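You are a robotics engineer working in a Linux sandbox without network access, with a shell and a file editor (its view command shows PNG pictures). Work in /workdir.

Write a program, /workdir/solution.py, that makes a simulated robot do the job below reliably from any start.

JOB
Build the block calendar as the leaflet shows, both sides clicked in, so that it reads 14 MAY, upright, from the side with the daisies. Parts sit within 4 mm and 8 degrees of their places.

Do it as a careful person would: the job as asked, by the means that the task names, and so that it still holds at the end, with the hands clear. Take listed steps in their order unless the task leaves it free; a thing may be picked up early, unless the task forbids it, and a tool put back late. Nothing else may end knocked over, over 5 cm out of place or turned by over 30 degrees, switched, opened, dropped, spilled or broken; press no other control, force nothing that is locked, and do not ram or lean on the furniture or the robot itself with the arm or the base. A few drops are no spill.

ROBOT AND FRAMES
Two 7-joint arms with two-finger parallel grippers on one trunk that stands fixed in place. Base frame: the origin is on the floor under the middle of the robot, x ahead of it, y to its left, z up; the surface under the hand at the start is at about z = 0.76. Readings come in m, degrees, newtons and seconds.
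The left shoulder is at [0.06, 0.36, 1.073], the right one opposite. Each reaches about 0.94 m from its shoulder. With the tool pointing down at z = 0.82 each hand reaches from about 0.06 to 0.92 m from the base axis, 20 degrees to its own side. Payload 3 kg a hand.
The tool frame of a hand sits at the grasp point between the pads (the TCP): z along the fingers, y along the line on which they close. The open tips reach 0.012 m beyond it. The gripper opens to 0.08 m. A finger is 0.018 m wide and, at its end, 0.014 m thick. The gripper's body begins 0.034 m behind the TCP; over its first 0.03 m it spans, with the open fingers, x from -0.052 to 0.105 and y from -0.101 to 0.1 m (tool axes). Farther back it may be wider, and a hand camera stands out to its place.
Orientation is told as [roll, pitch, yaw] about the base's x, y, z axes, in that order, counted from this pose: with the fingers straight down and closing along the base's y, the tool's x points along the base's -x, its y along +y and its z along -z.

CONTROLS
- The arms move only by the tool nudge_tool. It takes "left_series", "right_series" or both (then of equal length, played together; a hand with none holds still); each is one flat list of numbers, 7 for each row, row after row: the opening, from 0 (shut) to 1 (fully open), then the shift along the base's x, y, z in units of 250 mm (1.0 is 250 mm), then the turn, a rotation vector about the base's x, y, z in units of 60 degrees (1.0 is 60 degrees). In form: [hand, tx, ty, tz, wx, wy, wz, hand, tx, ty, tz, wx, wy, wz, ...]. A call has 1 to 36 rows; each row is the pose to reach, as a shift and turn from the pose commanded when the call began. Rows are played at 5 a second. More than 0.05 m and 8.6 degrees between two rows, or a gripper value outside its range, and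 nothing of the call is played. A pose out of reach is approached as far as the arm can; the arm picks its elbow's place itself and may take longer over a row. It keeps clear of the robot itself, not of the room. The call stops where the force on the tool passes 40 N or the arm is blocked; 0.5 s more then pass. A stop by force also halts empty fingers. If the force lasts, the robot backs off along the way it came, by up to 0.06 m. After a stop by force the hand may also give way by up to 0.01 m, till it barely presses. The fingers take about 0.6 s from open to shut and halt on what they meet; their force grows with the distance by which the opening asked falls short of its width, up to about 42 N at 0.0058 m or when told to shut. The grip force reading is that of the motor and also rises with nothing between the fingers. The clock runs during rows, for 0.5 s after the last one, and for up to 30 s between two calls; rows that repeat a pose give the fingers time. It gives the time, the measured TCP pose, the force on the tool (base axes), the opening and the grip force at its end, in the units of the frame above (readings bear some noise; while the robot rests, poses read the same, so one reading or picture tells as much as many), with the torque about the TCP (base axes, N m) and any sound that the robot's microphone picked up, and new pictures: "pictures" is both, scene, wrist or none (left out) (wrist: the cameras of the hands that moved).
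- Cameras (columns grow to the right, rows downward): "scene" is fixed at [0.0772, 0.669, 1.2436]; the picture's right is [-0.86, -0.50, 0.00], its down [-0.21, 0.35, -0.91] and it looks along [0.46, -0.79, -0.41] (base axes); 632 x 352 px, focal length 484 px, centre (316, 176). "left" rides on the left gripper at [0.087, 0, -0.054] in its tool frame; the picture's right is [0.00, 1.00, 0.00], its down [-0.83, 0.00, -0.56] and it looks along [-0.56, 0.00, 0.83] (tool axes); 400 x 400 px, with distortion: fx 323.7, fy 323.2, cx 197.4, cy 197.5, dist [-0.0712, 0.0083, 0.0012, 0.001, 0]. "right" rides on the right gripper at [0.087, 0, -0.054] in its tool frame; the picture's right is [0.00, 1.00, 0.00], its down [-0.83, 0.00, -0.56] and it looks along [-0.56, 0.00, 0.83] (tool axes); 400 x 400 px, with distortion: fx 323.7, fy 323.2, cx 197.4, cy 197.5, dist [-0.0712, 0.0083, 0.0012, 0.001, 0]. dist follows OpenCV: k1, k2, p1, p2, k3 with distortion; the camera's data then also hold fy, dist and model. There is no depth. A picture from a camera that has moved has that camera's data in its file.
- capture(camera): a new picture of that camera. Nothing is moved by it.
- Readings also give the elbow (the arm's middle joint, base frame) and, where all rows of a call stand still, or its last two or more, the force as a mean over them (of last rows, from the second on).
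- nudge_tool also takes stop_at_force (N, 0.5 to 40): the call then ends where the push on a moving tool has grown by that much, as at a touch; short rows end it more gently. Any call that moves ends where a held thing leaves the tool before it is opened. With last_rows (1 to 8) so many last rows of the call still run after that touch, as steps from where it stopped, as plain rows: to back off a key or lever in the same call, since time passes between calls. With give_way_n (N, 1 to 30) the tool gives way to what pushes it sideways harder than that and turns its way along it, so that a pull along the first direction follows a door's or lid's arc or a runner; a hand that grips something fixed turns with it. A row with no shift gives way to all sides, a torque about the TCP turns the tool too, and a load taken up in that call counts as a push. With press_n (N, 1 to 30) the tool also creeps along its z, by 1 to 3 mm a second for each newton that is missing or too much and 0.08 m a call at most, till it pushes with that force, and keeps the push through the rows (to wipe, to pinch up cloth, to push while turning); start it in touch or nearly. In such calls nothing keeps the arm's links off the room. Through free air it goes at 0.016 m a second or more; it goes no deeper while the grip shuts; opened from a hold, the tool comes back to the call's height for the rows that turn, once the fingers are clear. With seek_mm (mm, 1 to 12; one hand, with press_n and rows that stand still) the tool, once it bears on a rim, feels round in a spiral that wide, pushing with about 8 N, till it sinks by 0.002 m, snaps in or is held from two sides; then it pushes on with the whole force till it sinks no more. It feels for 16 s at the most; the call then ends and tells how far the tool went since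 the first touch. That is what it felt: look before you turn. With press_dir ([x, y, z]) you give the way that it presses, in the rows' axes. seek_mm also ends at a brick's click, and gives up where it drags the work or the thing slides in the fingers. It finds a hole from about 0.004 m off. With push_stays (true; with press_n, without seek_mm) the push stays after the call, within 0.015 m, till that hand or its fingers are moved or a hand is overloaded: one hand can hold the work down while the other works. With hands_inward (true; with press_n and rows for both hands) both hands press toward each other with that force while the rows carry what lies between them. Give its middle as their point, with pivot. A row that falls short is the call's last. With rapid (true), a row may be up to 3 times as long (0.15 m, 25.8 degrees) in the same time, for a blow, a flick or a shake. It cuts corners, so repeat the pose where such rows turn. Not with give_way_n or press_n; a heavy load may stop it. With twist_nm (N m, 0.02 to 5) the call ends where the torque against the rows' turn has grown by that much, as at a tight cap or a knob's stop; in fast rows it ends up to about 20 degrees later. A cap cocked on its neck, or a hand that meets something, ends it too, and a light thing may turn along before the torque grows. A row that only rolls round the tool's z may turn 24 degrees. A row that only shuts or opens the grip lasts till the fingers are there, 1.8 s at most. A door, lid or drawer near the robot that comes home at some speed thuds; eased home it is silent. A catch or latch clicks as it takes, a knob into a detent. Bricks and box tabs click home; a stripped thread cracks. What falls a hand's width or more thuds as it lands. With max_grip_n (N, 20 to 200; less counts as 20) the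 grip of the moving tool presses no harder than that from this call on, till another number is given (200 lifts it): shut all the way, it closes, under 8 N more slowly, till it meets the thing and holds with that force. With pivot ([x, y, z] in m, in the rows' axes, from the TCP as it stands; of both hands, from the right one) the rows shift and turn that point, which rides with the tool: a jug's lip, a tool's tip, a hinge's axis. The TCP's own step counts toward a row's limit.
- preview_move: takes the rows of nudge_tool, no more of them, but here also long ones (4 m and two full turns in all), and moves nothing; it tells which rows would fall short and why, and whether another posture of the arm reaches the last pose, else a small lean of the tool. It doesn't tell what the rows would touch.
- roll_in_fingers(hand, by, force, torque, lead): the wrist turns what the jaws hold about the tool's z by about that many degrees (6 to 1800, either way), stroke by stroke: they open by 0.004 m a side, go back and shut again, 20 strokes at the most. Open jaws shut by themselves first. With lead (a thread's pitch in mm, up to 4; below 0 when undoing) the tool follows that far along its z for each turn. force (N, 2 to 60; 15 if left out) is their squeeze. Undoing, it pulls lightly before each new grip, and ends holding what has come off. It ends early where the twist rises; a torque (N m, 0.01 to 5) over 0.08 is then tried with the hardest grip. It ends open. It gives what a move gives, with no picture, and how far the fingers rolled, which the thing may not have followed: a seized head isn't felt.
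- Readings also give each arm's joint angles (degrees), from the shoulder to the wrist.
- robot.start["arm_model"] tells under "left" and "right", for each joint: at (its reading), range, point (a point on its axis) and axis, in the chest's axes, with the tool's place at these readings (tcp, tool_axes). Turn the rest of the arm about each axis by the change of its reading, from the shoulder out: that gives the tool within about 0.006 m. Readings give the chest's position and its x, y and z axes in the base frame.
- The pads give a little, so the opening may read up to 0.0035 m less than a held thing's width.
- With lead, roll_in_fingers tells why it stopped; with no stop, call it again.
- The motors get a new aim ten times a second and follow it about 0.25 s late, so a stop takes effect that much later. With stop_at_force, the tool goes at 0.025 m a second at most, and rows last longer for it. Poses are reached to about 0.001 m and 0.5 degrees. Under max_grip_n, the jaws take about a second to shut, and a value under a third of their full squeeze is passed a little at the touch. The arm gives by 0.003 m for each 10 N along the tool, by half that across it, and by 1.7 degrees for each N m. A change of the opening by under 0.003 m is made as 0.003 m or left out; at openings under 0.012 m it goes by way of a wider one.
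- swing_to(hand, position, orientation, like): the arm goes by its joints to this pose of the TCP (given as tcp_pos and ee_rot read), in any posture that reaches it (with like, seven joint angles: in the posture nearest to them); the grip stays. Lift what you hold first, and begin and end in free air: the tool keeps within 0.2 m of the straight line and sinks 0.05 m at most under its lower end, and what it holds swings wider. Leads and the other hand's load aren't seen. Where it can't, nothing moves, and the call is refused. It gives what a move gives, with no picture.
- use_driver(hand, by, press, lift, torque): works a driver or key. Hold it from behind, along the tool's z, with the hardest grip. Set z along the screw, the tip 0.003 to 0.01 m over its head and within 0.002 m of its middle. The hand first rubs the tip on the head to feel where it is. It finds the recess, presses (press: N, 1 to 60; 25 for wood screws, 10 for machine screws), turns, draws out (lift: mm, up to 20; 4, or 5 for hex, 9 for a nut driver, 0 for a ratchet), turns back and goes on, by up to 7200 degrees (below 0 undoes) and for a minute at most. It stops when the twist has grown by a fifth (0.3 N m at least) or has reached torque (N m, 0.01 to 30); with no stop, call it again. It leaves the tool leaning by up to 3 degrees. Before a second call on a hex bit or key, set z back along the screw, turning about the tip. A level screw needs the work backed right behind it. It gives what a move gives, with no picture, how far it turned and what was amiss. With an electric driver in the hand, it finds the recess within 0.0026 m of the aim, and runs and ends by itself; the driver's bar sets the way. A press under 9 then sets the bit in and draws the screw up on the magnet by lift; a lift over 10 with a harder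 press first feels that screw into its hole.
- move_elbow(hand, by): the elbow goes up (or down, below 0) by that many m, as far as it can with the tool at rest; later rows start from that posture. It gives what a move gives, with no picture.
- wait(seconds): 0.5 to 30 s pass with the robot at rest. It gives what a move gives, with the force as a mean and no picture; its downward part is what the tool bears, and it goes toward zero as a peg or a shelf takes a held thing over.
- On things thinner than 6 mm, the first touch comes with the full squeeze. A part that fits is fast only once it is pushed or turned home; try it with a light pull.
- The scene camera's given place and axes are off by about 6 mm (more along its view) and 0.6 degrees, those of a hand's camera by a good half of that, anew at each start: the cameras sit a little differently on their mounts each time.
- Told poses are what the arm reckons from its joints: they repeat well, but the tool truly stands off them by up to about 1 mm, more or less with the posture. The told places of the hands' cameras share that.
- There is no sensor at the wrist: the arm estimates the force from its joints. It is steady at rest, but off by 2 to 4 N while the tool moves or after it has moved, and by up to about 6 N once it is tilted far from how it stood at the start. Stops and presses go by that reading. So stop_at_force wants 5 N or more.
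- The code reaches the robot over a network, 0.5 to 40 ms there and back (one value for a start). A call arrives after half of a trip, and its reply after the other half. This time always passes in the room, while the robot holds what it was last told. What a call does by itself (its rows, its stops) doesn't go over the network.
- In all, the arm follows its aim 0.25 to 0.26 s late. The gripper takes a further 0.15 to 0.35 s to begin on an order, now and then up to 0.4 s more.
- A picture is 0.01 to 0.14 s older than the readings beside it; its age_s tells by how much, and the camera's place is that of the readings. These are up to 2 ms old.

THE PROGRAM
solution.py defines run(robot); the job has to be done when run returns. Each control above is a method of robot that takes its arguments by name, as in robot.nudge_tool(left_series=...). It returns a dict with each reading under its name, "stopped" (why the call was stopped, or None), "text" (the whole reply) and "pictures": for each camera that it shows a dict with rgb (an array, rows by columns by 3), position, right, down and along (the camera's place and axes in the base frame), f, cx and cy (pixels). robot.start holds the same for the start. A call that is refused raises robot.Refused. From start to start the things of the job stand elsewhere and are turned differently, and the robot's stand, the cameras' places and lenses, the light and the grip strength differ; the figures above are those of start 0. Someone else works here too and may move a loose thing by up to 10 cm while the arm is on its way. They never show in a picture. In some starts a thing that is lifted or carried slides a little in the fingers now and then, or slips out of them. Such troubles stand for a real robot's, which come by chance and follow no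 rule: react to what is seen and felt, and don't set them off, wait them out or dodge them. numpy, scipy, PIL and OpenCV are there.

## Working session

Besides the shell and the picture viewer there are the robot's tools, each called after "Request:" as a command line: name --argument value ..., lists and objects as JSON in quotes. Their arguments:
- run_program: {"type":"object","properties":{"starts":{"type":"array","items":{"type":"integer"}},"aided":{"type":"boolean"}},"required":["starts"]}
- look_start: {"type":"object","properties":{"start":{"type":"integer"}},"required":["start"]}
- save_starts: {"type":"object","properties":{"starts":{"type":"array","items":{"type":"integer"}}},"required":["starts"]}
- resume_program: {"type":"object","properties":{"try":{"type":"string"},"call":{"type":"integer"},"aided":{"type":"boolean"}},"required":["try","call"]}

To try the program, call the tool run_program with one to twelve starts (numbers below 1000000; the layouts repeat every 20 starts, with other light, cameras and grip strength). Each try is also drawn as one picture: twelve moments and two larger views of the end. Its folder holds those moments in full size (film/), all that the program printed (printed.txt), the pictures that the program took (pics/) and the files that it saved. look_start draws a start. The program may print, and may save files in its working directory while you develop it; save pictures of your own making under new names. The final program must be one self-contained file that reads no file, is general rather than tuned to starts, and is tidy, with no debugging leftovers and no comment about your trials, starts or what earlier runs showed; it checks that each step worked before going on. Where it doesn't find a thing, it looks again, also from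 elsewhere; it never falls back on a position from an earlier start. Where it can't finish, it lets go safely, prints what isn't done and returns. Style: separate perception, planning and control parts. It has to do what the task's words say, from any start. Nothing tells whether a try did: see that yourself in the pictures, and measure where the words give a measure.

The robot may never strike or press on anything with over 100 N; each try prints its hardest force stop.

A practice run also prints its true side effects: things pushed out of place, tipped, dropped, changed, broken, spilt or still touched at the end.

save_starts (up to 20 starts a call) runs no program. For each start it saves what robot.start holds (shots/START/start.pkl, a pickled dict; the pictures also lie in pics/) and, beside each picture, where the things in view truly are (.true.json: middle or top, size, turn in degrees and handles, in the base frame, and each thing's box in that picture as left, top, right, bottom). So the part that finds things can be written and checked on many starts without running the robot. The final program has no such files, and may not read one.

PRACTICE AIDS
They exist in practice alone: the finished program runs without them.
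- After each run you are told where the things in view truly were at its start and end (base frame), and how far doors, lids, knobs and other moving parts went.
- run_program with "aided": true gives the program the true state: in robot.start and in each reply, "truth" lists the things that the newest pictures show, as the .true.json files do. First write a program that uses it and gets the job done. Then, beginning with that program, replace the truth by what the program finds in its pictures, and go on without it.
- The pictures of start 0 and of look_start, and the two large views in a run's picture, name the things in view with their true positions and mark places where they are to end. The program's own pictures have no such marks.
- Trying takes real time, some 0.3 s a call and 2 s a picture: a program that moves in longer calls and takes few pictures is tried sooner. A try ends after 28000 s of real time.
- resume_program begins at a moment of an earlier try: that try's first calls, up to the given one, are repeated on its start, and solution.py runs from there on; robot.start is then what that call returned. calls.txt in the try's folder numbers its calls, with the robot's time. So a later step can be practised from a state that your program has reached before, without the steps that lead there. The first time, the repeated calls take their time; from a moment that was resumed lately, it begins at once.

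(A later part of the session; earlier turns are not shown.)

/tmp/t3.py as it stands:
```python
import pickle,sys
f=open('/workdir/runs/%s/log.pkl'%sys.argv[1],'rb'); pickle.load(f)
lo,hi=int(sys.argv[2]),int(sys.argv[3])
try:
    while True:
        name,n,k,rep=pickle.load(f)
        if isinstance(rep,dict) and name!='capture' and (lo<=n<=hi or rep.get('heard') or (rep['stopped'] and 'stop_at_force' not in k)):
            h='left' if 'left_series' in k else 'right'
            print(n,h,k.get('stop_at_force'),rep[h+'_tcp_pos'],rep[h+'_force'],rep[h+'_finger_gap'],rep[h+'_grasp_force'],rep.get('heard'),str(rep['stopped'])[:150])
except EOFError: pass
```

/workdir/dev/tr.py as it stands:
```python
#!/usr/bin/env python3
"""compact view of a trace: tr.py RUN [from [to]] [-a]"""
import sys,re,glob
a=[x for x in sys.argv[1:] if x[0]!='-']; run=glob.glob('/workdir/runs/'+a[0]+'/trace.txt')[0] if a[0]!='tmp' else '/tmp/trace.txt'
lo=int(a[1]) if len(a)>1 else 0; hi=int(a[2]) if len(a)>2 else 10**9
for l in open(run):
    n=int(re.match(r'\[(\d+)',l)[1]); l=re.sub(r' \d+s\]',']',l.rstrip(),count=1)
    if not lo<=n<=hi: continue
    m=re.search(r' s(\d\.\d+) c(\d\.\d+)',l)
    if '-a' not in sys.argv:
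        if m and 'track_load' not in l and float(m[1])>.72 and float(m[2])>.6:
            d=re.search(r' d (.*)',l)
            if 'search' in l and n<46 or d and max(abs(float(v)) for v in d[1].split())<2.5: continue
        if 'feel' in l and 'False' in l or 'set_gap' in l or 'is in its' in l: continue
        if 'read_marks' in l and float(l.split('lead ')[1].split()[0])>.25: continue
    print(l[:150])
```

Request:
run_program --starts '[255,256,257,258,259,260,261,262,263,264,265,266]' --aided true

```text
start 255: the program ran to its end; ended at 492 s after 252 calls; force stops 0; side effects: none; picture: runs/059_start255/film.png
truly, at the start (base frame, m): green month bar middle [0.533, -0.161, 0.772], turned 61.0 degrees; orange month bar middle [0.545, -0.03, 0.772], turned 18.0 degrees; yellow month bar middle [0.418, 0.025, 0.772], turned -93.0 degrees; pink date cube middle [0.562, 0.266, 0.785], turned 90.0 degrees; blue date cube middle [0.475, 0.252, 0.785], turned 122.0 degrees; calendar roof middle [0.47, 0.06, 0.771], turned -90.0 degrees; calendar side middle [0.615, 0.333, 0.809], turned -90.0 degrees; calendar side middle [0.615, 0.287, 0.809], turned -90.0 degrees; box lid middle [0.77, -0.26, 0.857], turned -90.0 degrees; gift box middle [0.77, -0.26, 0.808], turned -90.0 degrees; teal work board middle [0.545, 0.11, 0.77], turned -90.0 degrees; calendar plinth middle [0.577, 0.11, 0.78], turned -90.0 degrees; blue card offcut middle [0.81, -0.12, 0.76], turned -28.0 degrees; calendar leaflet middle [0.776, 0.109, 0.893], turned -90.0 degrees; embosser lever middle [0.94, -0.16, 0.822], turned to -22.0 degrees (shut -22.0, open 2.0)
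truly, at the end (base frame, m): yellow month bar middle [0.577, 0.114, 0.788], turned -91.0 degrees; pink date cube middle [0.59, 0.133, 0.813], turned -91.0 degrees; blue date cube middle [0.589, 0.094, 0.813], turned -91.0 degrees; calendar roof middle [0.589, 0.114, 0.842], turned -91.0 degrees; calendar side middle [0.59, 0.157, 0.811], turned -90.0 degrees; calendar side middle [0.589, 0.071, 0.811], turned -91.0 degrees; grey floral bag clip lever middle [0.77, 0.568, 0.781], turned to -0.0 degrees (shut 0.0, open 20.0); lemon print bag clip lever middle [0.778, 0.532, 0.781], turned to -0.0 degrees (shut 0.0, open 20.0); floral pocket mirror middle [0.741, 0.655, 0.765], turned -130.0 degrees
truly, parts that move: embosser lever turns from -22 (shut) to 2 (open) degrees: -22 at the start, -22 to -22 on the way, -22 at the end; lemon print bag clip lever turns from 0 (shut) to 20 (open) degrees: -0 at the start, -0 to -0 on the way, -0 at the end; top right drawer cabinet drawer slides from 0 (shut) to 315 (open) mm: 0 at the start, 0 to 0 on the way, 0 at the end; grey floral bag clip lever turns from 0 (shut) to 20 (open) degrees: -0 at the start, -0 to -0 on the way, -0 at the end; second right drawer cabinet drawer slides from 0 (shut) to 315 (open) mm: 0 at the start, 0 to 0 on the way, 0 at the end
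[251] The calendar is built and reads 14 MAY.

start 256: the program ran to its end; ended at 508 s after 250 calls; force stops 0; side effects: none; picture: runs/059_start256/film.png
truly, at the start (base frame, m): green month bar middle [0.447, -0.179, 0.772], turned -81.0 degrees; orange month bar middle [0.512, 0.017, 0.772], turned 100.0 degrees; yellow month bar middle [0.579, -0.195, 0.772], turned 135.0 degrees; pink date cube middle [0.557, 0.392, 0.785], turned -43.0 degrees; blue date cube middle [0.585, -0.01, 0.785], turned 130.0 degrees; calendar roof middle [0.47, 0.134, 0.771], turned -127.0 degrees; calendar side middle [0.615, 0.333, 0.809], turned -90.0 degrees; calendar side middle [0.615, 0.287, 0.809], turned -90.0 degrees; box lid middle [0.77, -0.26, 0.857], turned -90.0 degrees; gift box middle [0.77, -0.26, 0.808], turned -90.0 degrees; blue card offcut middle [0.81, -0.12, 0.76], turned -28.0 degrees; calendar leaflet middle [0.776, 0.109, 0.893], turned -90.0 degrees; calendar plinth middle [0.577, 0.11, 0.78], turned -90.0 degrees; teal work board middle [0.545, 0.11, 0.77], turned -90.0 degrees; embosser lever middle [0.94, -0.16, 0.822], turned to -22.0 degrees (shut -22.0, open 2.0); long marker cap middle [0.771, 0.432, 0.775], turned 83.0 degrees
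truly, at the end (base frame, m): green month bar middle [0.602, 0.11, 0.788], turned -90.0 degrees; orange month bar middle [0.589, 0.11, 0.788], turned 90.0 degrees; yellow month bar middle [0.577, 0.109, 0.788], turned -90.0 degrees; pink date cube middle [0.589, 0.128, 0.813], turned -90.0 degrees; blue date cube middle [0.589, 0.09, 0.813], turned -90.0 degrees; calendar roof middle [0.589, 0.109, 0.842], turned -90.0 degrees; calendar side middle [0.589, 0.152, 0.811], turned -90.0 degrees; calendar side middle [0.588, 0.066, 0.811], turned -90.0 degrees; grey floral bag clip lever middle [0.77, 0.568, 0.781], turned to -0.0 degrees (shut 0.0, open 20.0); lemon print bag clip lever middle [0.778, 0.532, 0.781], turned to -0.0 degrees (shut 0.0, open 20.0)
truly, parts that move: embosser lever turns from -22 (shut) to 2 (open) degrees: -22 at the start, -22 to -22 on the way, -22 at the end; lemon print bag clip lever turns from 0 (shut) to 20 (open) degrees: -0 at the start, -0 to -0 on the way, -0 at the end; top right drawer cabinet drawer slides from 0 (shut) to 315 (open) mm: 0 at the start, 0 to 0 on the way, 0 at the end; second right drawer cabinet drawer slides from 0 (shut) to 315 (open) mm: 0 at the start, 0 to 0 on the way, 0 at the end; biscuit clip lever turns from 0 (shut) to 16 (open) degrees: -0 at the start, -0 to -0 on the way, -0 at the end; crystal pen top turns from 0 (shut) to 180 (open) degrees: -0 at the start, -0 to -0 on the way, -0 at the end; grey floral bag clip lever turns from 0 (shut) to 20 (open) degrees: -0 at the start, -0 to -0 on the way, -0 at the end
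[249] The calendar is built and reads 14 MAY.

start 257: the program ran to its end; ended at 518 s after 259 calls; force stops 0; side effects: none; picture: runs/059_start257/film.png
truly, at the start (base frame, m): green month bar middle [0.463, -0.151, 0.772], turned -116.0 degrees; orange month bar middle [0.614, -0.03, 0.772], turned 46.0 degrees; yellow month bar middle [0.612, -0.196, 0.772], turned -162.0 degrees; pink date cube middle [0.442, 0.254, 0.785], turned -12.0 degrees; blue date cube middle [0.462, 0.366, 0.785], turned 40.0 degrees; calendar roof middle [0.47, 0.06, 0.771], turned -90.0 degrees; calendar side middle [0.615, 0.333, 0.809], turned -90.0 degrees; calendar side middle [0.615, 0.287, 0.809], turned -90.0 degrees; box lid middle [0.77, -0.26, 0.857], turned -90.0 degrees; calendar plinth middle [0.577, 0.11, 0.78], turned -90.0 degrees; teal work board middle [0.545, 0.11, 0.77], turned -90.0 degrees; lilac crystal pen middle [0.805, 0.448, 0.774], turned 85.0 degrees; white pencil middle [0.825, 0.437, 0.774], turned 83.0 degrees; calendar leaflet middle [0.776, 0.109, 0.893], turned -90.0 degrees; gift box middle [0.77, -0.26, 0.808], turned -90.0 degrees; lemon print bag clip lever middle [0.777, 0.532, 0.781], turned to -0.0 degrees (shut 0.0, open 20.0)
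truly, at the end (base frame, m): yellow month bar middle [0.577, 0.108, 0.788], turned -89.0 degrees; pink date cube middle [0.59, 0.128, 0.813], turned -89.0 degrees; blue date cube middle [0.59, 0.089, 0.813], turned -89.0 degrees; calendar roof middle [0.589, 0.108, 0.842], turned -89.0 degrees; calendar side middle [0.589, 0.151, 0.811], turned -89.0 degrees; calendar side middle [0.59, 0.066, 0.811], turned -89.0 degrees; grey floral bag clip lever middle [0.77, 0.568, 0.781], turned to -0.0 degrees (shut 0.0, open 20.0); lemon print bag clip lever middle [0.777, 0.532, 0.781], turned to -0.0 degrees (shut 0.0, open 20.0)
truly, parts that move: lemon print bag clip lever turns from 0 (shut) to 20 (open) degrees: -0 at the start, -0 to -0 on the way, -0 at the end; label maker print key slides from 0 (shut) to 2 (open) mm: -0 at the start, -0 to -0 on the way, -0 at the end; top right drawer cabinet drawer slides from 0 (shut) to 315 (open) mm: 0 at the start, 0 to 0 on the way, 0 at the end; grey floral bag clip lever turns from 0 (shut) to 20 (open) degrees: -0 at the start, -0 to -0 on the way, -0 at the end; biscuit clip lever turns from 0 (shut) to 16 (open) degrees: -0 at the start, -0 to -0 on the way, -0 at the end; embosser lever turns from -22 (shut) to 2 (open) degrees: -22 at the start, -22 to -22 on the way, -22 at the end; second right drawer cabinet drawer slides from 0 (shut) to 315 (open) mm: 0 at the start, 0 to 0 on the way, 0 at the end
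[258] The calendar is built and reads 14 MAY.

start 258: the program ran to its end; ended at 595 s after 292 calls; force stops 0; side effects: none; picture: runs/059_start258/film.png
truly, at the start (base frame, m): green month bar middle [0.602, -0.037, 0.772], turned 31.0 degrees; orange month bar middle [0.759, -0.068, 0.772], turned 94.0 degrees; yellow month bar middle [0.691, -0.169, 0.772], turned 15.0 degrees; pink date cube middle [0.569, 0.329, 0.785], turned 161.0 degrees; blue date cube middle [0.714, -0.034, 0.785], turned -165.0 degrees; calendar roof middle [0.6, 0.196, 0.771], turned -28.0 degrees; calendar side middle [0.715, 0.283, 0.809], turned -90.0 degrees; calendar side middle [0.715, 0.237, 0.809], turned -90.0 degrees; box lid middle [0.87, -0.31, 0.857], turned -90.0 degrees; teal work board middle [0.645, 0.06, 0.77], turned -90.0 degrees; calendar plinth middle [0.677, 0.06, 0.78], turned -90.0 degrees; gift box middle [0.87, -0.31, 0.808], turned -90.0 degrees; calendar leaflet middle [0.876, 0.059, 0.893], turned -90.0 degrees; blue card offcut middle [0.91, -0.171, 0.76], turned -28.0 degrees; long marker cap middle [0.871, 0.382, 0.775], turned 83.0 degrees
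truly, at the end (base frame, m): yellow month bar middle [0.675, 0.058, 0.788], turned -89.0 degrees; pink date cube middle [0.687, 0.077, 0.813], turned -89.0 degrees; blue date cube middle [0.688, 0.038, 0.813], turned -89.0 degrees; calendar roof middle [0.687, 0.058, 0.842], turned -89.0 degrees; calendar side middle [0.686, 0.101, 0.811], turned -89.0 degrees; calendar side middle [0.688, 0.015, 0.811], turned -89.0 degrees
truly, parts that move: lemon print bag clip lever turns from 0 (shut) to 20 (open) degrees: -0 at the start, -0 to -0 on the way, -0 at the end; top right drawer cabinet drawer slides from 0 (shut) to 315 (open) mm: 0 at the start, 0 to 0 on the way, 0 at the end; embosser lever turns from -22 (shut) to 2 (open) degrees: -22 at the start, -22 to -22 on the way, -22 at the end; biscuit clip lever turns from 0 (shut) to 16 (open) degrees: -0 at the start, -0 to -0 on the way, -0 at the end; second right drawer cabinet drawer slides from 0 (shut) to 315 (open) mm: 0 at the start, 0 to 0 on the way, 0 at the end; grey floral bag clip lever turns from 0 (shut) to 20 (open) degrees: -0 at the start, -0 to -0 on the way, -0 at the end
[291] The calendar is built and reads 14 MAY.

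start 259: the program ran to its end; ended at 522 s after 268 calls; force stops 0; side effects: none; picture: runs/059_start259/film.png
truly, at the start (base frame, m): green month bar middle [0.638, -0.077, 0.772], turned -113.0 degrees; orange month bar middle [0.696, -0.249, 0.772], turned -83.0 degrees; yellow month bar middle [0.568, 0.11, 0.772], turned 10.0 degrees; pink date cube middle [0.543, 0.192, 0.785], turned -83.0 degrees; blue date cube middle [0.697, 0.335, 0.785], turned -55.0 degrees; calendar roof middle [0.57, 0.01, 0.771], turned -90.0 degrees; calendar side middle [0.715, 0.283, 0.809], turned -90.0 degrees; calendar side middle [0.715, 0.237, 0.809], turned -90.0 degrees; calendar plinth middle [0.677, 0.06, 0.78], turned -90.0 degrees; teal work board middle [0.645, 0.06, 0.77], turned -90.0 degrees; calendar leaflet middle [0.876, 0.059, 0.893], turned -90.0 degrees; box lid middle [0.87, -0.31, 0.857], turned -90.0 degrees; gift box middle [0.87, -0.31, 0.808], turned -90.0 degrees; blue card offcut middle [0.91, -0.171, 0.76], turned -28.0 degrees
truly, at the end (base frame, m): orange month bar middle [0.691, 0.06, 0.788], turned -90.0 degrees; yellow month bar middle [0.678, 0.061, 0.788], turned -90.0 degrees; pink date cube middle [0.69, 0.08, 0.813], turned -90.0 degrees; blue date cube middle [0.69, 0.041, 0.813], turned -90.0 degrees; calendar roof middle [0.69, 0.06, 0.842], turned -90.0 degrees; calendar side middle [0.69, 0.103, 0.811], turned -90.0 degrees; calendar side middle [0.69, 0.018, 0.811], turned -90.0 degrees
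truly, parts that move: label maker print key slides from 0 (shut) to 2 (open) mm: -0 at the start, -0 to -0 on the way, -0 at the end; top right drawer cabinet drawer slides from 0 (shut) to 315 (open) mm: 0 at the start, 0 to 0 on the way, 0 at the end; biscuit clip lever turns from 0 (shut) to 16 (open) degrees: -0 at the start, -0 to -0 on the way, -0 at the end; embosser lever turns from -22 (shut) to 2 (open) degrees: -22 at the start, -22 to -22 on the way, -22 at the end; floral notebook cover turns from 0 (shut) to 185 (open) degrees: -0 at the start, -0 to -0 on the way, -0 at the end; lemon print bag clip lever turns from 0 (shut) to 20 (open) degrees: -0 at the start, -0 to -0 on the way, -0 at the end; second right drawer cabinet drawer slides from 0 (shut) to 315 (open) mm: 0 at the start, 0 to 0 on the way, 0 at the end
[267] The calendar is built and reads 14 MAY.

start 260: the program ran to its end; ended at 615 s after 301 calls; force stops 0; side effects: none; picture: runs/059_start260/film.png
truly, at the start (base frame, m): green month bar middle [0.471, -0.348, 0.772], turned -19.0 degrees; orange month bar middle [0.647, -0.184, 0.772], turned -85.0 degrees; yellow month bar middle [0.639, 0.007, 0.772], turned -84.0 degrees; pink date cube middle [0.485, 0.022, 0.785], turned 163.0 degrees; blue date cube middle [0.589, 0.283, 0.783], turned 50.0 degrees; calendar roof middle [0.462, -0.202, 0.771], turned 108.0 degrees; calendar side middle [0.615, 0.183, 0.809], turned -90.0 degrees; calendar side middle [0.615, 0.137, 0.809], turned -90.0 degrees; calendar plinth middle [0.577, -0.04, 0.78], turned -90.0 degrees; teal work board middle [0.545, -0.04, 0.77], turned -90.0 degrees; calendar leaflet middle [0.776, -0.041, 0.893], turned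 -90.0 degrees; long marker cap middle [0.771, 0.282, 0.775], turned 83.0 degrees; lemon print bag clip lever middle [0.778, 0.382, 0.781], turned to -0.0 degrees (shut 0.0, open 20.0); box lid middle [0.77, -0.41, 0.857], turned -90.0 degrees; lemon print bag clip middle [0.78, 0.383, 0.775], turned -69.0 degrees; grey floral bag clip lever middle [0.77, 0.418, 0.781], turned to -0.0 degrees (shut 0.0, open 20.0)
truly, at the end (base frame, m): orange month bar middle [0.589, -0.041, 0.788], turned -90.0 degrees; yellow month bar middle [0.576, -0.04, 0.788], turned -90.0 degrees; pink date cube middle [0.589, -0.021, 0.813], turned -91.0 degrees; blue date cube middle [0.589, -0.06, 0.813], turned -91.0 degrees; calendar roof middle [0.589, -0.04, 0.842], turned 90.0 degrees; calendar side middle [0.589, 0.002, 0.811], turned -90.0 degrees; calendar side middle [0.588, -0.084, 0.811], turned -91.0 degrees; box lid middle [0.77, -0.41, 0.857], turned -90.0 degrees; floral pocket mirror middle [0.741, 0.505, 0.765], turned -130.0 degrees; gift box middle [0.77, -0.41, 0.808], turned -90.0 degrees
truly, parts that move: lemon print bag clip lever turns from 0 (shut) to 20 (open) degrees: -0 at the start, -0 to -0 on the way, -0 at the end; grey floral bag clip lever turns from 0 (shut) to 20 (open) degrees: -0 at the start, -0 to -0 on the way, -0 at the end; top right drawer cabinet drawer slides from 0 (shut) to 315 (open) mm: 0 at the start, 0 to 0 on the way, 0 at the end; biscuit clip lever turns from 0 (shut) to 16 (open) degrees: -0 at the start, -0 to -0 on the way, -0 at the end; second right drawer cabinet drawer slides from 0 (shut) to 315 (open) mm: 0 at the start, 0 to 0 on the way, 0 at the end; embosser lever turns from -22 (shut) to 2 (open) degrees: -22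 at the start, -22 to -22 on the way, -22 at the end; correction tape supply reel turns from 0 (shut) to 360 (open) degrees: -0 at the start, -0 to -0 on the way, -0 at the end
[300] The calendar is built and reads 14 MAY.

start 261: the program ran to its end; ended at 1382 s after 594 calls; force stops 0; side effects: none; picture: runs/059_start261/film.png
truly, at the start (base frame, m): green month bar middle [0.644, -0.269, 0.772], turned 107.0 degrees; orange month bar middle [0.774, -0.223, 0.772], turned 69.0 degrees; yellow month bar middle [0.721, -0.116, 0.772], turned -140.0 degrees; pink date cube middle [0.7, 0.287, 0.785], turned -34.0 degrees; blue date cube middle [0.728, 0.118, 0.785], turned 49.0 degrees; calendar roof middle [0.625, 0.014, 0.771], turned -75.0 degrees; calendar side middle [0.765, 0.233, 0.809], turned -90.0 degrees; calendar side middle [0.765, 0.187, 0.809], turned -90.0 degrees; teal work board middle [0.695, 0.01, 0.77], turned -90.0 degrees; calendar plinth middle [0.727, 0.01, 0.78], turned -90.0 degrees
truly, at the end (base frame, m): green month bar middle [0.644, -0.269, 0.772], turned 107.0 degrees; orange month bar middle [0.774, -0.223, 0.772], turned 69.0 degrees; yellow month bar middle [0.721, -0.116, 0.772], turned -140.0 degrees; pink date cube middle [0.7, 0.287, 0.785], turned -34.0 degrees; blue date cube middle [0.728, 0.118, 0.785], turned 49.0 degrees; calendar side middle [0.908, 0.234, 0.781], turned -101.0 degrees; calendar side middle [0.735, -0.034, 0.811], turned -90.0 degrees
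truly, parts that move: lemon print bag clip lever turns from 0 (shut) to 20 (open) degrees: -0 at the start, -0 to -0 on the way, -0 at the end; top right drawer cabinet drawer slides from 0 (shut) to 315 (open) mm: 0 at the start, 0 to 0 on the way, 0 at the end; grey floral bag clip lever turns from 0 (shut) to 20 (open) degrees: -0 at the start, -0 to -0 on the way, -0 at the end; embosser lever turns from -22 (shut) to 2 (open) degrees: -22 at the start, -22 to -22 on the way, -22 at the end; second right drawer cabinet drawer slides from 0 (shut) to 315 (open) mm: 0 at the start, 0 to 0 on the way, 0 at the end
[592] Not finished, as the left side isn't seen well enough. Not in place: left side, green bar, orange bar, yellow bar, pink cube, blue cube, roof.

start 262: the program ran to its end; ended at 564 s after 275 calls; force stops 0; side effects: none; picture: runs/059_start262/film.png
truly, at the start (base frame, m): green month bar middle [0.749, -0.284, 0.772], turned 83.0 degrees; yellow month bar middle [0.572, -0.196, 0.772], turned 115.0 degrees; pink date cube middle [0.632, -0.149, 0.785], turned 95.0 degrees; blue date cube middle [0.596, 0.227, 0.785], turned -105.0 degrees; calendar roof middle [0.581, -0.336, 0.771], turned -2.0 degrees; calendar side middle [0.715, 0.183, 0.809], turned -90.0 degrees; calendar side middle [0.715, 0.137, 0.809], turned -90.0 degrees; long marker cap middle [0.871, 0.282, 0.775], turned 83.0 degrees; box lid middle [0.87, -0.41, 0.857], turned -90.0 degrees; lemon print bag clip lever middle [0.878, 0.382, 0.781], turned to -0.0 degrees (shut 0.0, open 20.0); grey floral bag clip lever middle [0.87, 0.418, 0.781], turned to -0.0 degrees (shut 0.0, open 20.0); lemon print bag clip middle [0.88, 0.383, 0.775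], turned -69.0 degrees; grey floral bag clip middle [0.872, 0.42, 0.775], turned -55.0 degrees; lilac crystal pen middle [0.905, 0.298, 0.774], turned 85.0 degrees; white pencil middle [0.925, 0.287, 0.774], turned 83.0 degrees; teal highlighter middle [0.929, 0.329, 0.776], turned 82.0 degrees
truly, at the end (base frame, m): pink date cube middle [0.689, -0.022, 0.813], turned -88.0 degrees; blue date cube middle [0.69, -0.06, 0.813], turned -88.0 degrees; calendar roof middle [0.69, -0.041, 0.842], turned 92.0 degrees; calendar side middle [0.689, 0.002, 0.811], turned -88.0 degrees; calendar side middle [0.691, -0.083, 0.811], turned -88.0 degrees
truly, parts that move: lemon print bag clip lever turns from 0 (shut) to 20 (open) degrees: -0 at the start, -0 to -0 on the way, -0 at the end; grey floral bag clip lever turns from 0 (shut) to 20 (open) degrees: -0 at the start, -0 to -0 on the way, -0 at the end; top right drawer cabinet drawer slides from 0 (shut) to 315 (open) mm: 0 at the start, 0 to 0 on the way, 0 at the end; second right drawer cabinet drawer slides from 0 (shut) to 315 (open) mm: 0 at the start, 0 to 0 on the way, 0 at the end; biscuit clip lever turns from 0 (shut) to 16 (open) degrees: -0 at the start, -0 to -0 on the way, -0 at the end; embosser lever turns from -22 (shut) to 2 (open) degrees: -22 at the start, -22 to -22 on the way, -22 at the end
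[274] The calendar is built and reads 14 MAY.

start 263: the program ran to its end; ended at 619 s after 307 calls; force stops 0; side effects: none; picture: runs/059_start263/film.png
truly, at the start (base frame, m): green month bar middle [0.73, -0.102, 0.772], turned 60.0 degrees; orange month bar middle [0.69, -0.005, 0.772], turned -53.0 degrees; yellow month bar middle [0.545, -0.083, 0.772], turned -56.0 degrees; pink date cube middle [0.657, 0.208, 0.785], turned 41.0 degrees; blue date cube middle [0.655, 0.392, 0.785], turned 167.0 degrees; calendar roof middle [0.57, 0.06, 0.771], turned -90.0 degrees; calendar side middle [0.715, 0.333, 0.809], turned -90.0 degrees; calendar side middle [0.715, 0.287, 0.809], turned -90.0 degrees; teal work board middle [0.645, 0.11, 0.77], turned -90.0 degrees; calendar plinth middle [0.677, 0.11, 0.78], turned -90.0 degrees
truly, at the end (base frame, m): yellow month bar middle [0.676, 0.107, 0.788], turned -90.0 degrees; pink date cube middle [0.689, 0.127, 0.813], turned -90.0 degrees; blue date cube middle [0.689, 0.088, 0.813], turned -90.0 degrees; calendar roof middle [0.688, 0.108, 0.842], turned -90.0 degrees; calendar side middle [0.689, 0.15, 0.811], turned -90.0 degrees; calendar side middle [0.689, 0.065, 0.811], turned -90.0 degrees
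truly, parts that move: lemon print bag clip lever turns from 0 (shut) to 20 (open) degrees: -0 at the start, -0 to -0 on the way, -0 at the end; label maker print key slides from 0 (shut) to 2 (open) mm: -0 at the start, -0 to -0 on the way, -0 at the end; label maker space key slides from 0 (shut) to 2 (open) mm: -0 at the start, -0 to -0 on the way, -0 at the end; top right drawer cabinet drawer slides from 0 (shut) to 315 (open) mm: 0 at the start, 0 to 0 on the way, 0 at the end; label maker delete key slides from 0 (shut) to 2 (open) mm: -0 at the start, -0 to -0 on the way, -0 at the end; grey floral bag clip lever turns from 0 (shut) to 20 (open) degrees: -0 at the start, -0 to -0 on the way, -0 at the end; correction tape supply reel turns from 0 (shut) to 360 (open) degrees: -0 at the start, -0 to -0 on the way, -0 at the end; biscuit clip lever turns from 0 (shut) to 16 (open) degrees: -0 at the start, -0 to -0 on the way, -0 at the end
[306] The calendar is built and reads 14 MAY.

start 264: the program ran to its end; ended at 564 s after 274 calls; force stops 0; side effects: none; picture: runs/059_start264/film.png
truly, at the start (base frame, m): green month bar middle [0.584, -0.325, 0.772], turned -84.0 degrees; orange month bar middle [0.587, -0.207, 0.772], turned -85.0 degrees; yellow month bar middle [0.728, -0.276, 0.772], turned 50.0 degrees; pink date cube middle [0.697, 0.14, 0.785], turned 149.0 degrees; blue date cube middle [0.604, 0.252, 0.785], turned -42.0 degrees; calendar roof middle [0.62, -0.09, 0.771], turned -90.0 degrees; calendar side middle [0.765, 0.183, 0.809], turned -90.0 degrees; calendar side middle [0.765, 0.137, 0.809], turned -90.0 degrees; teal work board middle [0.695, -0.04, 0.77], turned -90.0 degrees; calendar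 plinth middle [0.727, -0.04, 0.78], turned -90.0 degrees; lemon print bag clip lever middle [0.928, 0.382, 0.781], turned to -0.0 degrees (shut 0.0, open 20.0)
truly, at the end (base frame, m): yellow month bar middle [0.726, -0.041, 0.788], turned -89.0 degrees; pink date cube middle [0.738, -0.022, 0.813], turned -89.0 degrees; blue date cube middle [0.74, -0.061, 0.813], turned -89.0 degrees; calendar roof middle [0.738, -0.042, 0.842], turned -89.0 degrees; calendar side middle [0.737, 0.001, 0.811], turned -88.0 degrees; calendar side middle [0.739, -0.084, 0.811], turned -89.0 degrees
truly, parts that move: lemon print bag clip lever turns from 0 (shut) to 20 (open) degrees: -0 at the start, -0 to -0 on the way, -0 at the end; top right drawer cabinet drawer slides from 0 (shut) to 315 (open) mm: 0 at the start, 0 to 0 on the way, 0 at the end; embosser lever turns from -22 (shut) to 2 (open) degrees: -22 at the start, -22 to -22 on the way, -22 at the end; grey floral bag clip lever turns from 0 (shut) to 20 (open) degrees: -0 at the start, -0 to -0 on the way, -0 at the end; biscuit clip lever turns from 0 (shut) to 16 (open) degrees: -0 at the start, -0 to -0 on the way, -0 at the end; second right drawer cabinet drawer slides from 0 (shut) to 315 (open) mm: 0 at the start, 0 to 0 on the way, 0 at the end
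[273] The calendar is built and reads 14 MAY.

start 265: the program ran to its end; ended at 720 s after 363 calls; force stops 0; side effects: none; picture: runs/059_start265/film.png
truly, at the start (base frame, m): green month bar middle [0.683, -0.141, 0.772], turned 38.0 degrees; orange month bar middle [0.615, -0.052, 0.772], turned -32.0 degrees; yellow month bar middle [0.695, -0.055, 0.772], turned 60.0 degrees; pink date cube middle [0.647, 0.417, 0.785], turned -12.0 degrees; blue date cube middle [0.659, 0.284, 0.785], turned -15.0 degrees; calendar roof middle [0.59, 0.075, 0.771], turned -88.0 degrees; calendar side middle [0.765, 0.333, 0.809], turned -90.0 degrees; calendar side middle [0.765, 0.287, 0.809], turned -90.0 degrees; calendar plinth middle [0.727, 0.11, 0.78], turned -90.0 degrees; box lid middle [0.92, -0.26, 0.857], turned -90.0 degrees; teal work board middle [0.695, 0.11, 0.77], turned -90.0 degrees
truly, at the end (base frame, m): yellow month bar middle [0.727, 0.105, 0.788], turned -88.0 degrees; pink date cube middle [0.739, 0.125, 0.813], turned -88.0 degrees; blue date cube middle [0.74, 0.086, 0.813], turned -88.0 degrees; calendar roof middle [0.74, 0.105, 0.842], turned -88.0 degrees; calendar side middle [0.738, 0.148, 0.811], turned 92.0 degrees; calendar side middle [0.741, 0.063, 0.811], turned -88.0 degrees
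truly, parts that move: lemon print bag clip lever turns from 0 (shut) to 20 (open) degrees: -0 at the start, -0 to -0 on the way, -0 at the end; top right drawer cabinet drawer slides from 0 (shut) to 315 (open) mm: 0 at the start, 0 to 0 on the way, 0 at the end; embosser lever turns from -22 (shut) to 2 (open) degrees: -22 at the start, -22 to -22 on the way, -22 at the end; grey floral bag clip lever turns from 0 (shut) to 20 (open) degrees: -0 at the start, -0 to -0 on the way, -0 at the end; biscuit clip lever turns from 0 (shut) to 16 (open) degrees: -0 at the start, -0 to -0 on the way, -0 at the end; crystal pen top turns from 0 (shut) to 180 (open) degrees: -0 at the start, -0 to -0 on the way, -0 at the end
[362] The calendar is built and reads 14 MAY.

start 266: the program ran to its end; ended at 568 s after 288 calls; force stops 0; side effects: none; picture: runs/059_start266/film.png
truly, at the start (base frame, m): green month bar middle [0.546, -0.272, 0.772], turned 71.0 degrees; orange month bar middle [0.616, -0.282, 0.772], turned -40.0 degrees; yellow month bar middle [0.62, -0.18, 0.772], turned -40.0 degrees; pink date cube middle [0.48, -0.217, 0.785], turned 91.0 degrees; blue date cube middle [0.481, 0.231, 0.785], turned 0.0 degrees; calendar roof middle [0.519, -0.006, 0.771], turned -114.0 degrees; calendar side middle [0.665, 0.183, 0.809], turned -90.0 degrees; calendar side middle [0.665, 0.137, 0.809], turned -90.0 degrees; calendar plinth middle [0.627, -0.04, 0.78], turned -90.0 degrees; teal work board middle [0.595, -0.04, 0.77], turned -90.0 degrees; calendar leaflet middle [0.826, -0.041, 0.893], turned -90.0 degrees; box lid middle [0.82, -0.41, 0.857], turned -90.0 degrees; blue card offcut middle [0.86, -0.27, 0.76], turned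 -28.0 degrees; gift box middle [0.82, -0.41, 0.808], turned -90.0 degrees; long marker cap middle [0.821, 0.282, 0.775], turned 83.0 degrees; embosser lever middle [0.99, -0.31, 0.822], turned to -22.0 degrees (shut -22.0, open 2.0)
truly, at the end (base frame, m): green month bar middle [0.652, -0.045, 0.788], turned 91.0 degrees; orange month bar middle [0.639, -0.046, 0.788], turned -89.0 degrees; yellow month bar middle [0.627, -0.046, 0.788], turned -89.0 degrees; pink date cube middle [0.639, -0.026, 0.813], turned -89.0 degrees; blue date cube middle [0.639, -0.065, 0.813], turned -89.0 degrees; calendar roof middle [0.639, -0.046, 0.842], turned -89.0 degrees; calendar side middle [0.638, -0.003, 0.811], turned -89.0 degrees; calendar side middle [0.639, -0.088, 0.811], turned -89.0 degrees
truly, parts that move: embosser lever turns from -22 (shut) to 2 (open) degrees: -22 at the start, -22 to -22 on the way, -22 at the end; lemon print bag clip lever turns from 0 (shut) to 20 (open) degrees: -0 at the start, -0 to -0 on the way, -0 at the end; top right drawer cabinet drawer slides from 0 (shut) to 315 (open) mm: 0 at the start, 0 to 0 on the way, 0 at the end; second right drawer cabinet drawer slides from 0 (shut) to 315 (open) mm: 0 at the start, 0 to 0 on the way, 0 at the end; biscuit clip lever turns from 0 (shut) to 16 (open) degrees: -0 at the start, -0 to -0 on the way, -0 at the end; third right drawer cabinet drawer slides from 0 (shut) to 315 (open) mm: 0 at the start, 0 to 0 on the way, 0 at the end
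[287] The calendar is built and reads 14 MAY.
```

```bash
cd /workdir && cp -r src /tmp/src_ctx12_b; python3 dev/sum.py '059*'
```

```text
059_start255 252 |  yell 0.4/0 pink 0.9/0 blue 0.8/0 cale 0.1/0 | 108 green bar isn't where it was; 
059_start259 268 |  yell 1.1/0 pink 0.8/0 blue 0.6/0 cale 0.0/0 | 
059_start256 250 |  yell 0.4/0 pink 0.6/0 blue 0.6/0 cale 0.0/0 | 
059_start257 259 |  yell 0.7/0 pink 0.8/0 blue 0.7/0 cale 1.0/0 | 110 green bar isn't where it was; 
059_start266 288 |  yell 1.0/0 pink 0.8/0 blue 1.0/0 cale 1.1/0 | 223 pink cube slip; 
059_start264 274 |  yell 1.1/0 pink 0.8/0 blue 1.8/0 cale 0.1/0 | 
059_start262 275 |  yell 0.9/0 pink 0.9/0 blue 0.8/0 cale 0.3/0 | 
059_start258 292 |  yell 0.4/0 pink 0.8/0 blue 1.1/0 cale 0.1/0 | 
059_start260 301 |  yell 1.2/0 pink 0.8/-1 blue 0.6/-1 cale 1.0/0 | 
059_start263 307 |  yell 0.7/0 pink 0.8/0 blue 0.6/0 cale 1.4/0 | 276 roof slip; 
059_start265 363 |  yell 0.8/0 pink 0.7/0 blue 0.8/0 cale 0.3/0 | 82 left side slip; 279 pink cube slip; 
059_start261 594 |  yell 126.1/-50 pink 262.5/56 blue 131.7/139 cale 131.0/15 | 79 left side slip; 114 left side isn't seen well enough x12; 592 Not finished, as left side isn't seen well enough. Not in place: left side, green bar, orange bar, yellow bar, pink cube, blue cube, roof; 
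```

```bash
cd /workdir && python3 dev/tr.py 059_start261 68 125 -a | grep -v "track_calendar" | cut -c1-150 | head -60; python3 /tmp/t3.py 059_start261 72 81 | cut -c1-150
```

```text
[69] track left side s0.93 c0.94 v1.00 n13 d 0.7 -0.4 0.0 0.0 0.0 0.2
[69] sits left side False off -180.9 32.2 -2.2 0.0 -0.0 -0.1
[69] TRANSFER left side left w8 [ 0.  0. 26.] [0.764 0.234 0.833] yaw 0 tilt 0 -> [0.733 0.052 0.835] yaw 0 tilt 0 True
[71] track left side s0.94 c0.87 v1.00 n21 d -0.2 0.1 -0.0 -0.0 -0.1 0.1
[74] feel left False z 0.8331 err -0.0 0.1 -0.1 0.1 0.2 -0.3 F [-1.7, 0.2, 0.3]
[76] set_gap left 7.9 23N q [-13.  51.  30.  84. -29.  53.  26.]
[76] sits left side False off -181.0 32.0 -2.2 0.1 -0.1 -0.0
[76] way_up left side edge 201 by [ 0.  0. 40.]
[78] _call left stopped in row 5 (left hand): the held thing left the tool; the commanded pose is now the measured one | 30.5 178.2 24.9 0.1 0.0 0.2 q
[79] >> Trying again: the left side slipped out of the fingers.
[83] track left side s0.23 c0.55 v0.97 n22 d -2.7 1.7 -0.0 -0.0 -0.0 -2.0
[83] search left side s0.35 c0.55 v0.95 n20 dbt0.00 at [0.761 0.23  0.807]
[85] track left side s0.11 c0.45 v0.90 n17 d -1.1 -0.7 -0.0 0.0 -0.0 -0.3
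[85] track left side s0.30 c0.87 v1.00 n54 d 0.0 -0.3 0.4 2.8 0.5 -0.1
[85] track left side s0.15 c0.47 v0.97 n39 d -2.7 2.2 -0.1 -0.0 -0.0 -0.6
[85] search_tumbled left side s0.30 c0.87 v1.00 n54 dbt0.17 n=2 at [0.762 0.206 0.783] tilt 0 d -1.4 -24.7 -23.3 -90.0 -0.6 -0.4
[88] search roof s0.72 c0.90 v0.44 n21 dbt0.25 at [0.742 0.034 0.8  ]
[88] track left side s0.20 c0.86 v1.00 n18 d -0.2 1.6 0.0 -0.0 0.0 -0.4
[88] search left side s0.30 c0.85 v0.90 n15 dbt0.00 at [0.763 0.239 0.807]
[88] track left side s0.30 c0.88 v1.00 n77 d 0.0 0.3 0.6 -2.1 0.4 0.3
[88] track left side s0.14 c0.59 v1.00 n58 d -0.1 1.7 -0.0 -0.0 -0.0 -2.1
[88] search_tumbled left side s0.30 c0.88 v1.00 n77 dbt0.17 n=3 at [0.762 0.213 0.783] tilt 0 d -1.3 -17.6 -23.3 90.0 0.4 -0.5
[89] search roof s0.72 c0.89 v0.45 n21 dbt0.24 at [0.742 0.034 0.8  ]
[95] track orange bar s0.67 c0.42 v1.00 n6 d -0.1 1.1 0.2 -0.1 1.2 -0.4
[95] search orange bar s0.71 c0.43 v1.00 n6 dbt0.00 at [ 0.774 -0.223  0.771]
[102] search left side s0.82 c0.69 v1.00 n26 dbt0.33 at [ 0.856 -0.253  0.762]
[102] search left side s0.82 c0.69 v1.00 n26 dbt0.33 at [ 0.856 -0.253  0.762]
[102] hunt left side lead [ 0.856 -0.253  0.762]
[105] track left side s0.21 c0.43 v1.00 n24 d -7.2 -2.0 1.2 -0.5 -1.0 2.5
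[105] search left side s0.45 c0.81 v0.74 n24 dbt0.15 at [ 0.809 -0.349  0.764]
[106] track left side s0.23 c0.43 v1.00 n24 d -7.1 -2.6 1.2 -0.5 -1.0 2.9
[106] track left side s0.68 c0.81 v0.97 n71 d 1.5 0.4 -1.6 -0.0 -2.1 -0.6
[106] track left side s0.21 c0.43 v1.00 n47 d -7.3 -2.1 1.2 -0.5 -1.0 2.5
[106] search_tumbled left side s0.68 c0.81 v0.97 n71 dbt0.19 n=2 at [ 0.902 -0.209  0.81 ] tilt 29 d 46.5 44.0 48.2 93.5 -56.8 40.7
[107] track left side s0.28 c0.52 v1.00 n24 d 0.9 -1.5 1.2 -0.6 -1.0 -0.8
[107] search left side s0.48 c0.85 v0.71 n21 dbt0.16 at [ 0.812 -0.352  0.764]
[107] track left side s0.34 c0.83 v1.00 n77 d -1.1 -1.8 -0.7 0.8 0.8 -3.1
[107] track left side s0.21 c0.43 v1.00 n71 d -7.4 -2.1 1.2 -0.5 -1.0 2.3
[107] search_tumbled left side s0.34 c0.83 v1.00 n77 dbt0.15 n=3 at [ 0.845 -0.311  0.797] tilt 0 d -10.6 -58.2 34.6 71.9 60.8 55.7
[109] search left side s0.52 c0.87 v0.87 n16 dbt0.00 at [0.765 0.241 0.807]
[109] track left side s0.59 c0.89 v0.87 n12 d -2.2 1.8 1.0 2.7 -8.3 0.1
[109] hunt left side lead [0.763 0.243 0.808]
[111] track left side s0.47 c0.80 v1.00 n13 d -5.6 0.4 8.6 -3.9 8.1 0.9
[111] search left side s0.40 c0.85 v1.00 n13 dbt0.00 at [0.765 0.235 0.807]
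[112] track left side s0.57 c0.80 v1.00 n13 d -5.5 0.5 8.7 -3.9 8.1 0.8
[112] search left side s0.40 c0.85 v1.00 n13 dbt0.00 at [0.764 0.235 0.807]
[112] track left side s0.64 c0.80 v1.00 n27 d -2.6 -0.2 0.1 -0.2 3.7 -0.1
[112] track left side s0.63 c0.80 v1.00 n27 d -1.0 -0.1 0.0 -0.0 0.0 -0.3
[112] search_tumbled left side s0.63 c0.80 v1.00 n27 dbt0.15 n=2 at [0.756 0.243 0.817] tilt 0 d -1.0 -0.1 0.0 -0.0 0.0 -0.3
[114] track left side s0.66 c0.79 v1.00 n12 d -1.3 0.5 -0.0 -0.0 0.0 -1.1
[114] search left side s0.36 c0.84 v1.00 n13 dbt0.00 at [0.763 0.235 0.807]
[114] track left side s0.54 c0.80 v1.00 n38 d 0.1 -1.0 1.2 -1.4 -0.1 0.8
[114] track left side s0.54 c0.80 v1.00 n38 d 0.2 -0.5 -0.0 -0.0 0.0 0.6
[114] search_tumbled left side s0.54 c0.80 v1.00 n38 dbt0.15 n=3 at [0.756 0.243 0.817] tilt 0 d 0.2 -0.5 -0.0 -0.0 0.0 0.6
[114] >> Trying again: the left side isn't seen well enough.
[115] search left side s0.56 c0.86 v1.00 n13 dbt0.00 at [0.763 0.236 0.807]
[115] track left side s0.54 c0.86 v1.00 n14 d -0.5 -0.2 -0.1 -0.2 0.7 0.2
[115] hunt left side lead [0.763 0.235 0.807]
[116] track left side s0.50 c0.86 v1.00 n14 d -0.2 0.0 -0.0 -0.0 0.0 0.2
[116] search left side s0.47 c0.85 v1.00 n13 dbt0.00 at [0.763 0.235 0.807]
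61 left 27 [0.7358, -0.034, 0.8498] [-1.1, -0.3, 3.3] 0.0075 23.5 snap stopped in row 18 (left hand): the force on the tool changed by as much as was 
72 left None [0.7652, 0.2332, 0.8934] [0.5, -0.5, -1.6] 0.0242 0.0 None None
73 left None [0.7652, 0.2332, 0.8934] [0.6, -0.4, -1.5] 0.0242 0.1 None None
74 left 7.0 [0.7649, 0.233, 0.8335] [-1.7, 0.2, 0.3] 0.0242 0.1 None None
75 left None [0.7649, 0.233, 0.8335] [-1.1, 0.0, 0.1] 0.0079 23.2 None None
76 left None [0.7649, 0.233, 0.8335] [-1.0, 0.2, 0.1] 0.0079 23.1 None None
77 left None [0.7643, 0.2326, 0.8736] [-0.5, -0.2, -1.9] 0.0079 23.1 None None
78 left None [0.7646, 0.2298, 0.9006] [-0.1, 0.8, -1.5] 0.0 16.6 None stopped in row 5 (left hand): the held thing left the tool; the commanded pose i
79 left None [0.7643, 0.23, 0.9606] [-0.5, -0.7, -1.8] 0.0 16.5 None None
80 left None [0.7643, 0.23, 0.9606] [-0.5, -0.6, -1.8] 0.0801 0.1 None None
81 left None [0.7643, 0.23, 0.9606] [-0.5, -0.7, -1.9] 0.0801 0.1 None None
```

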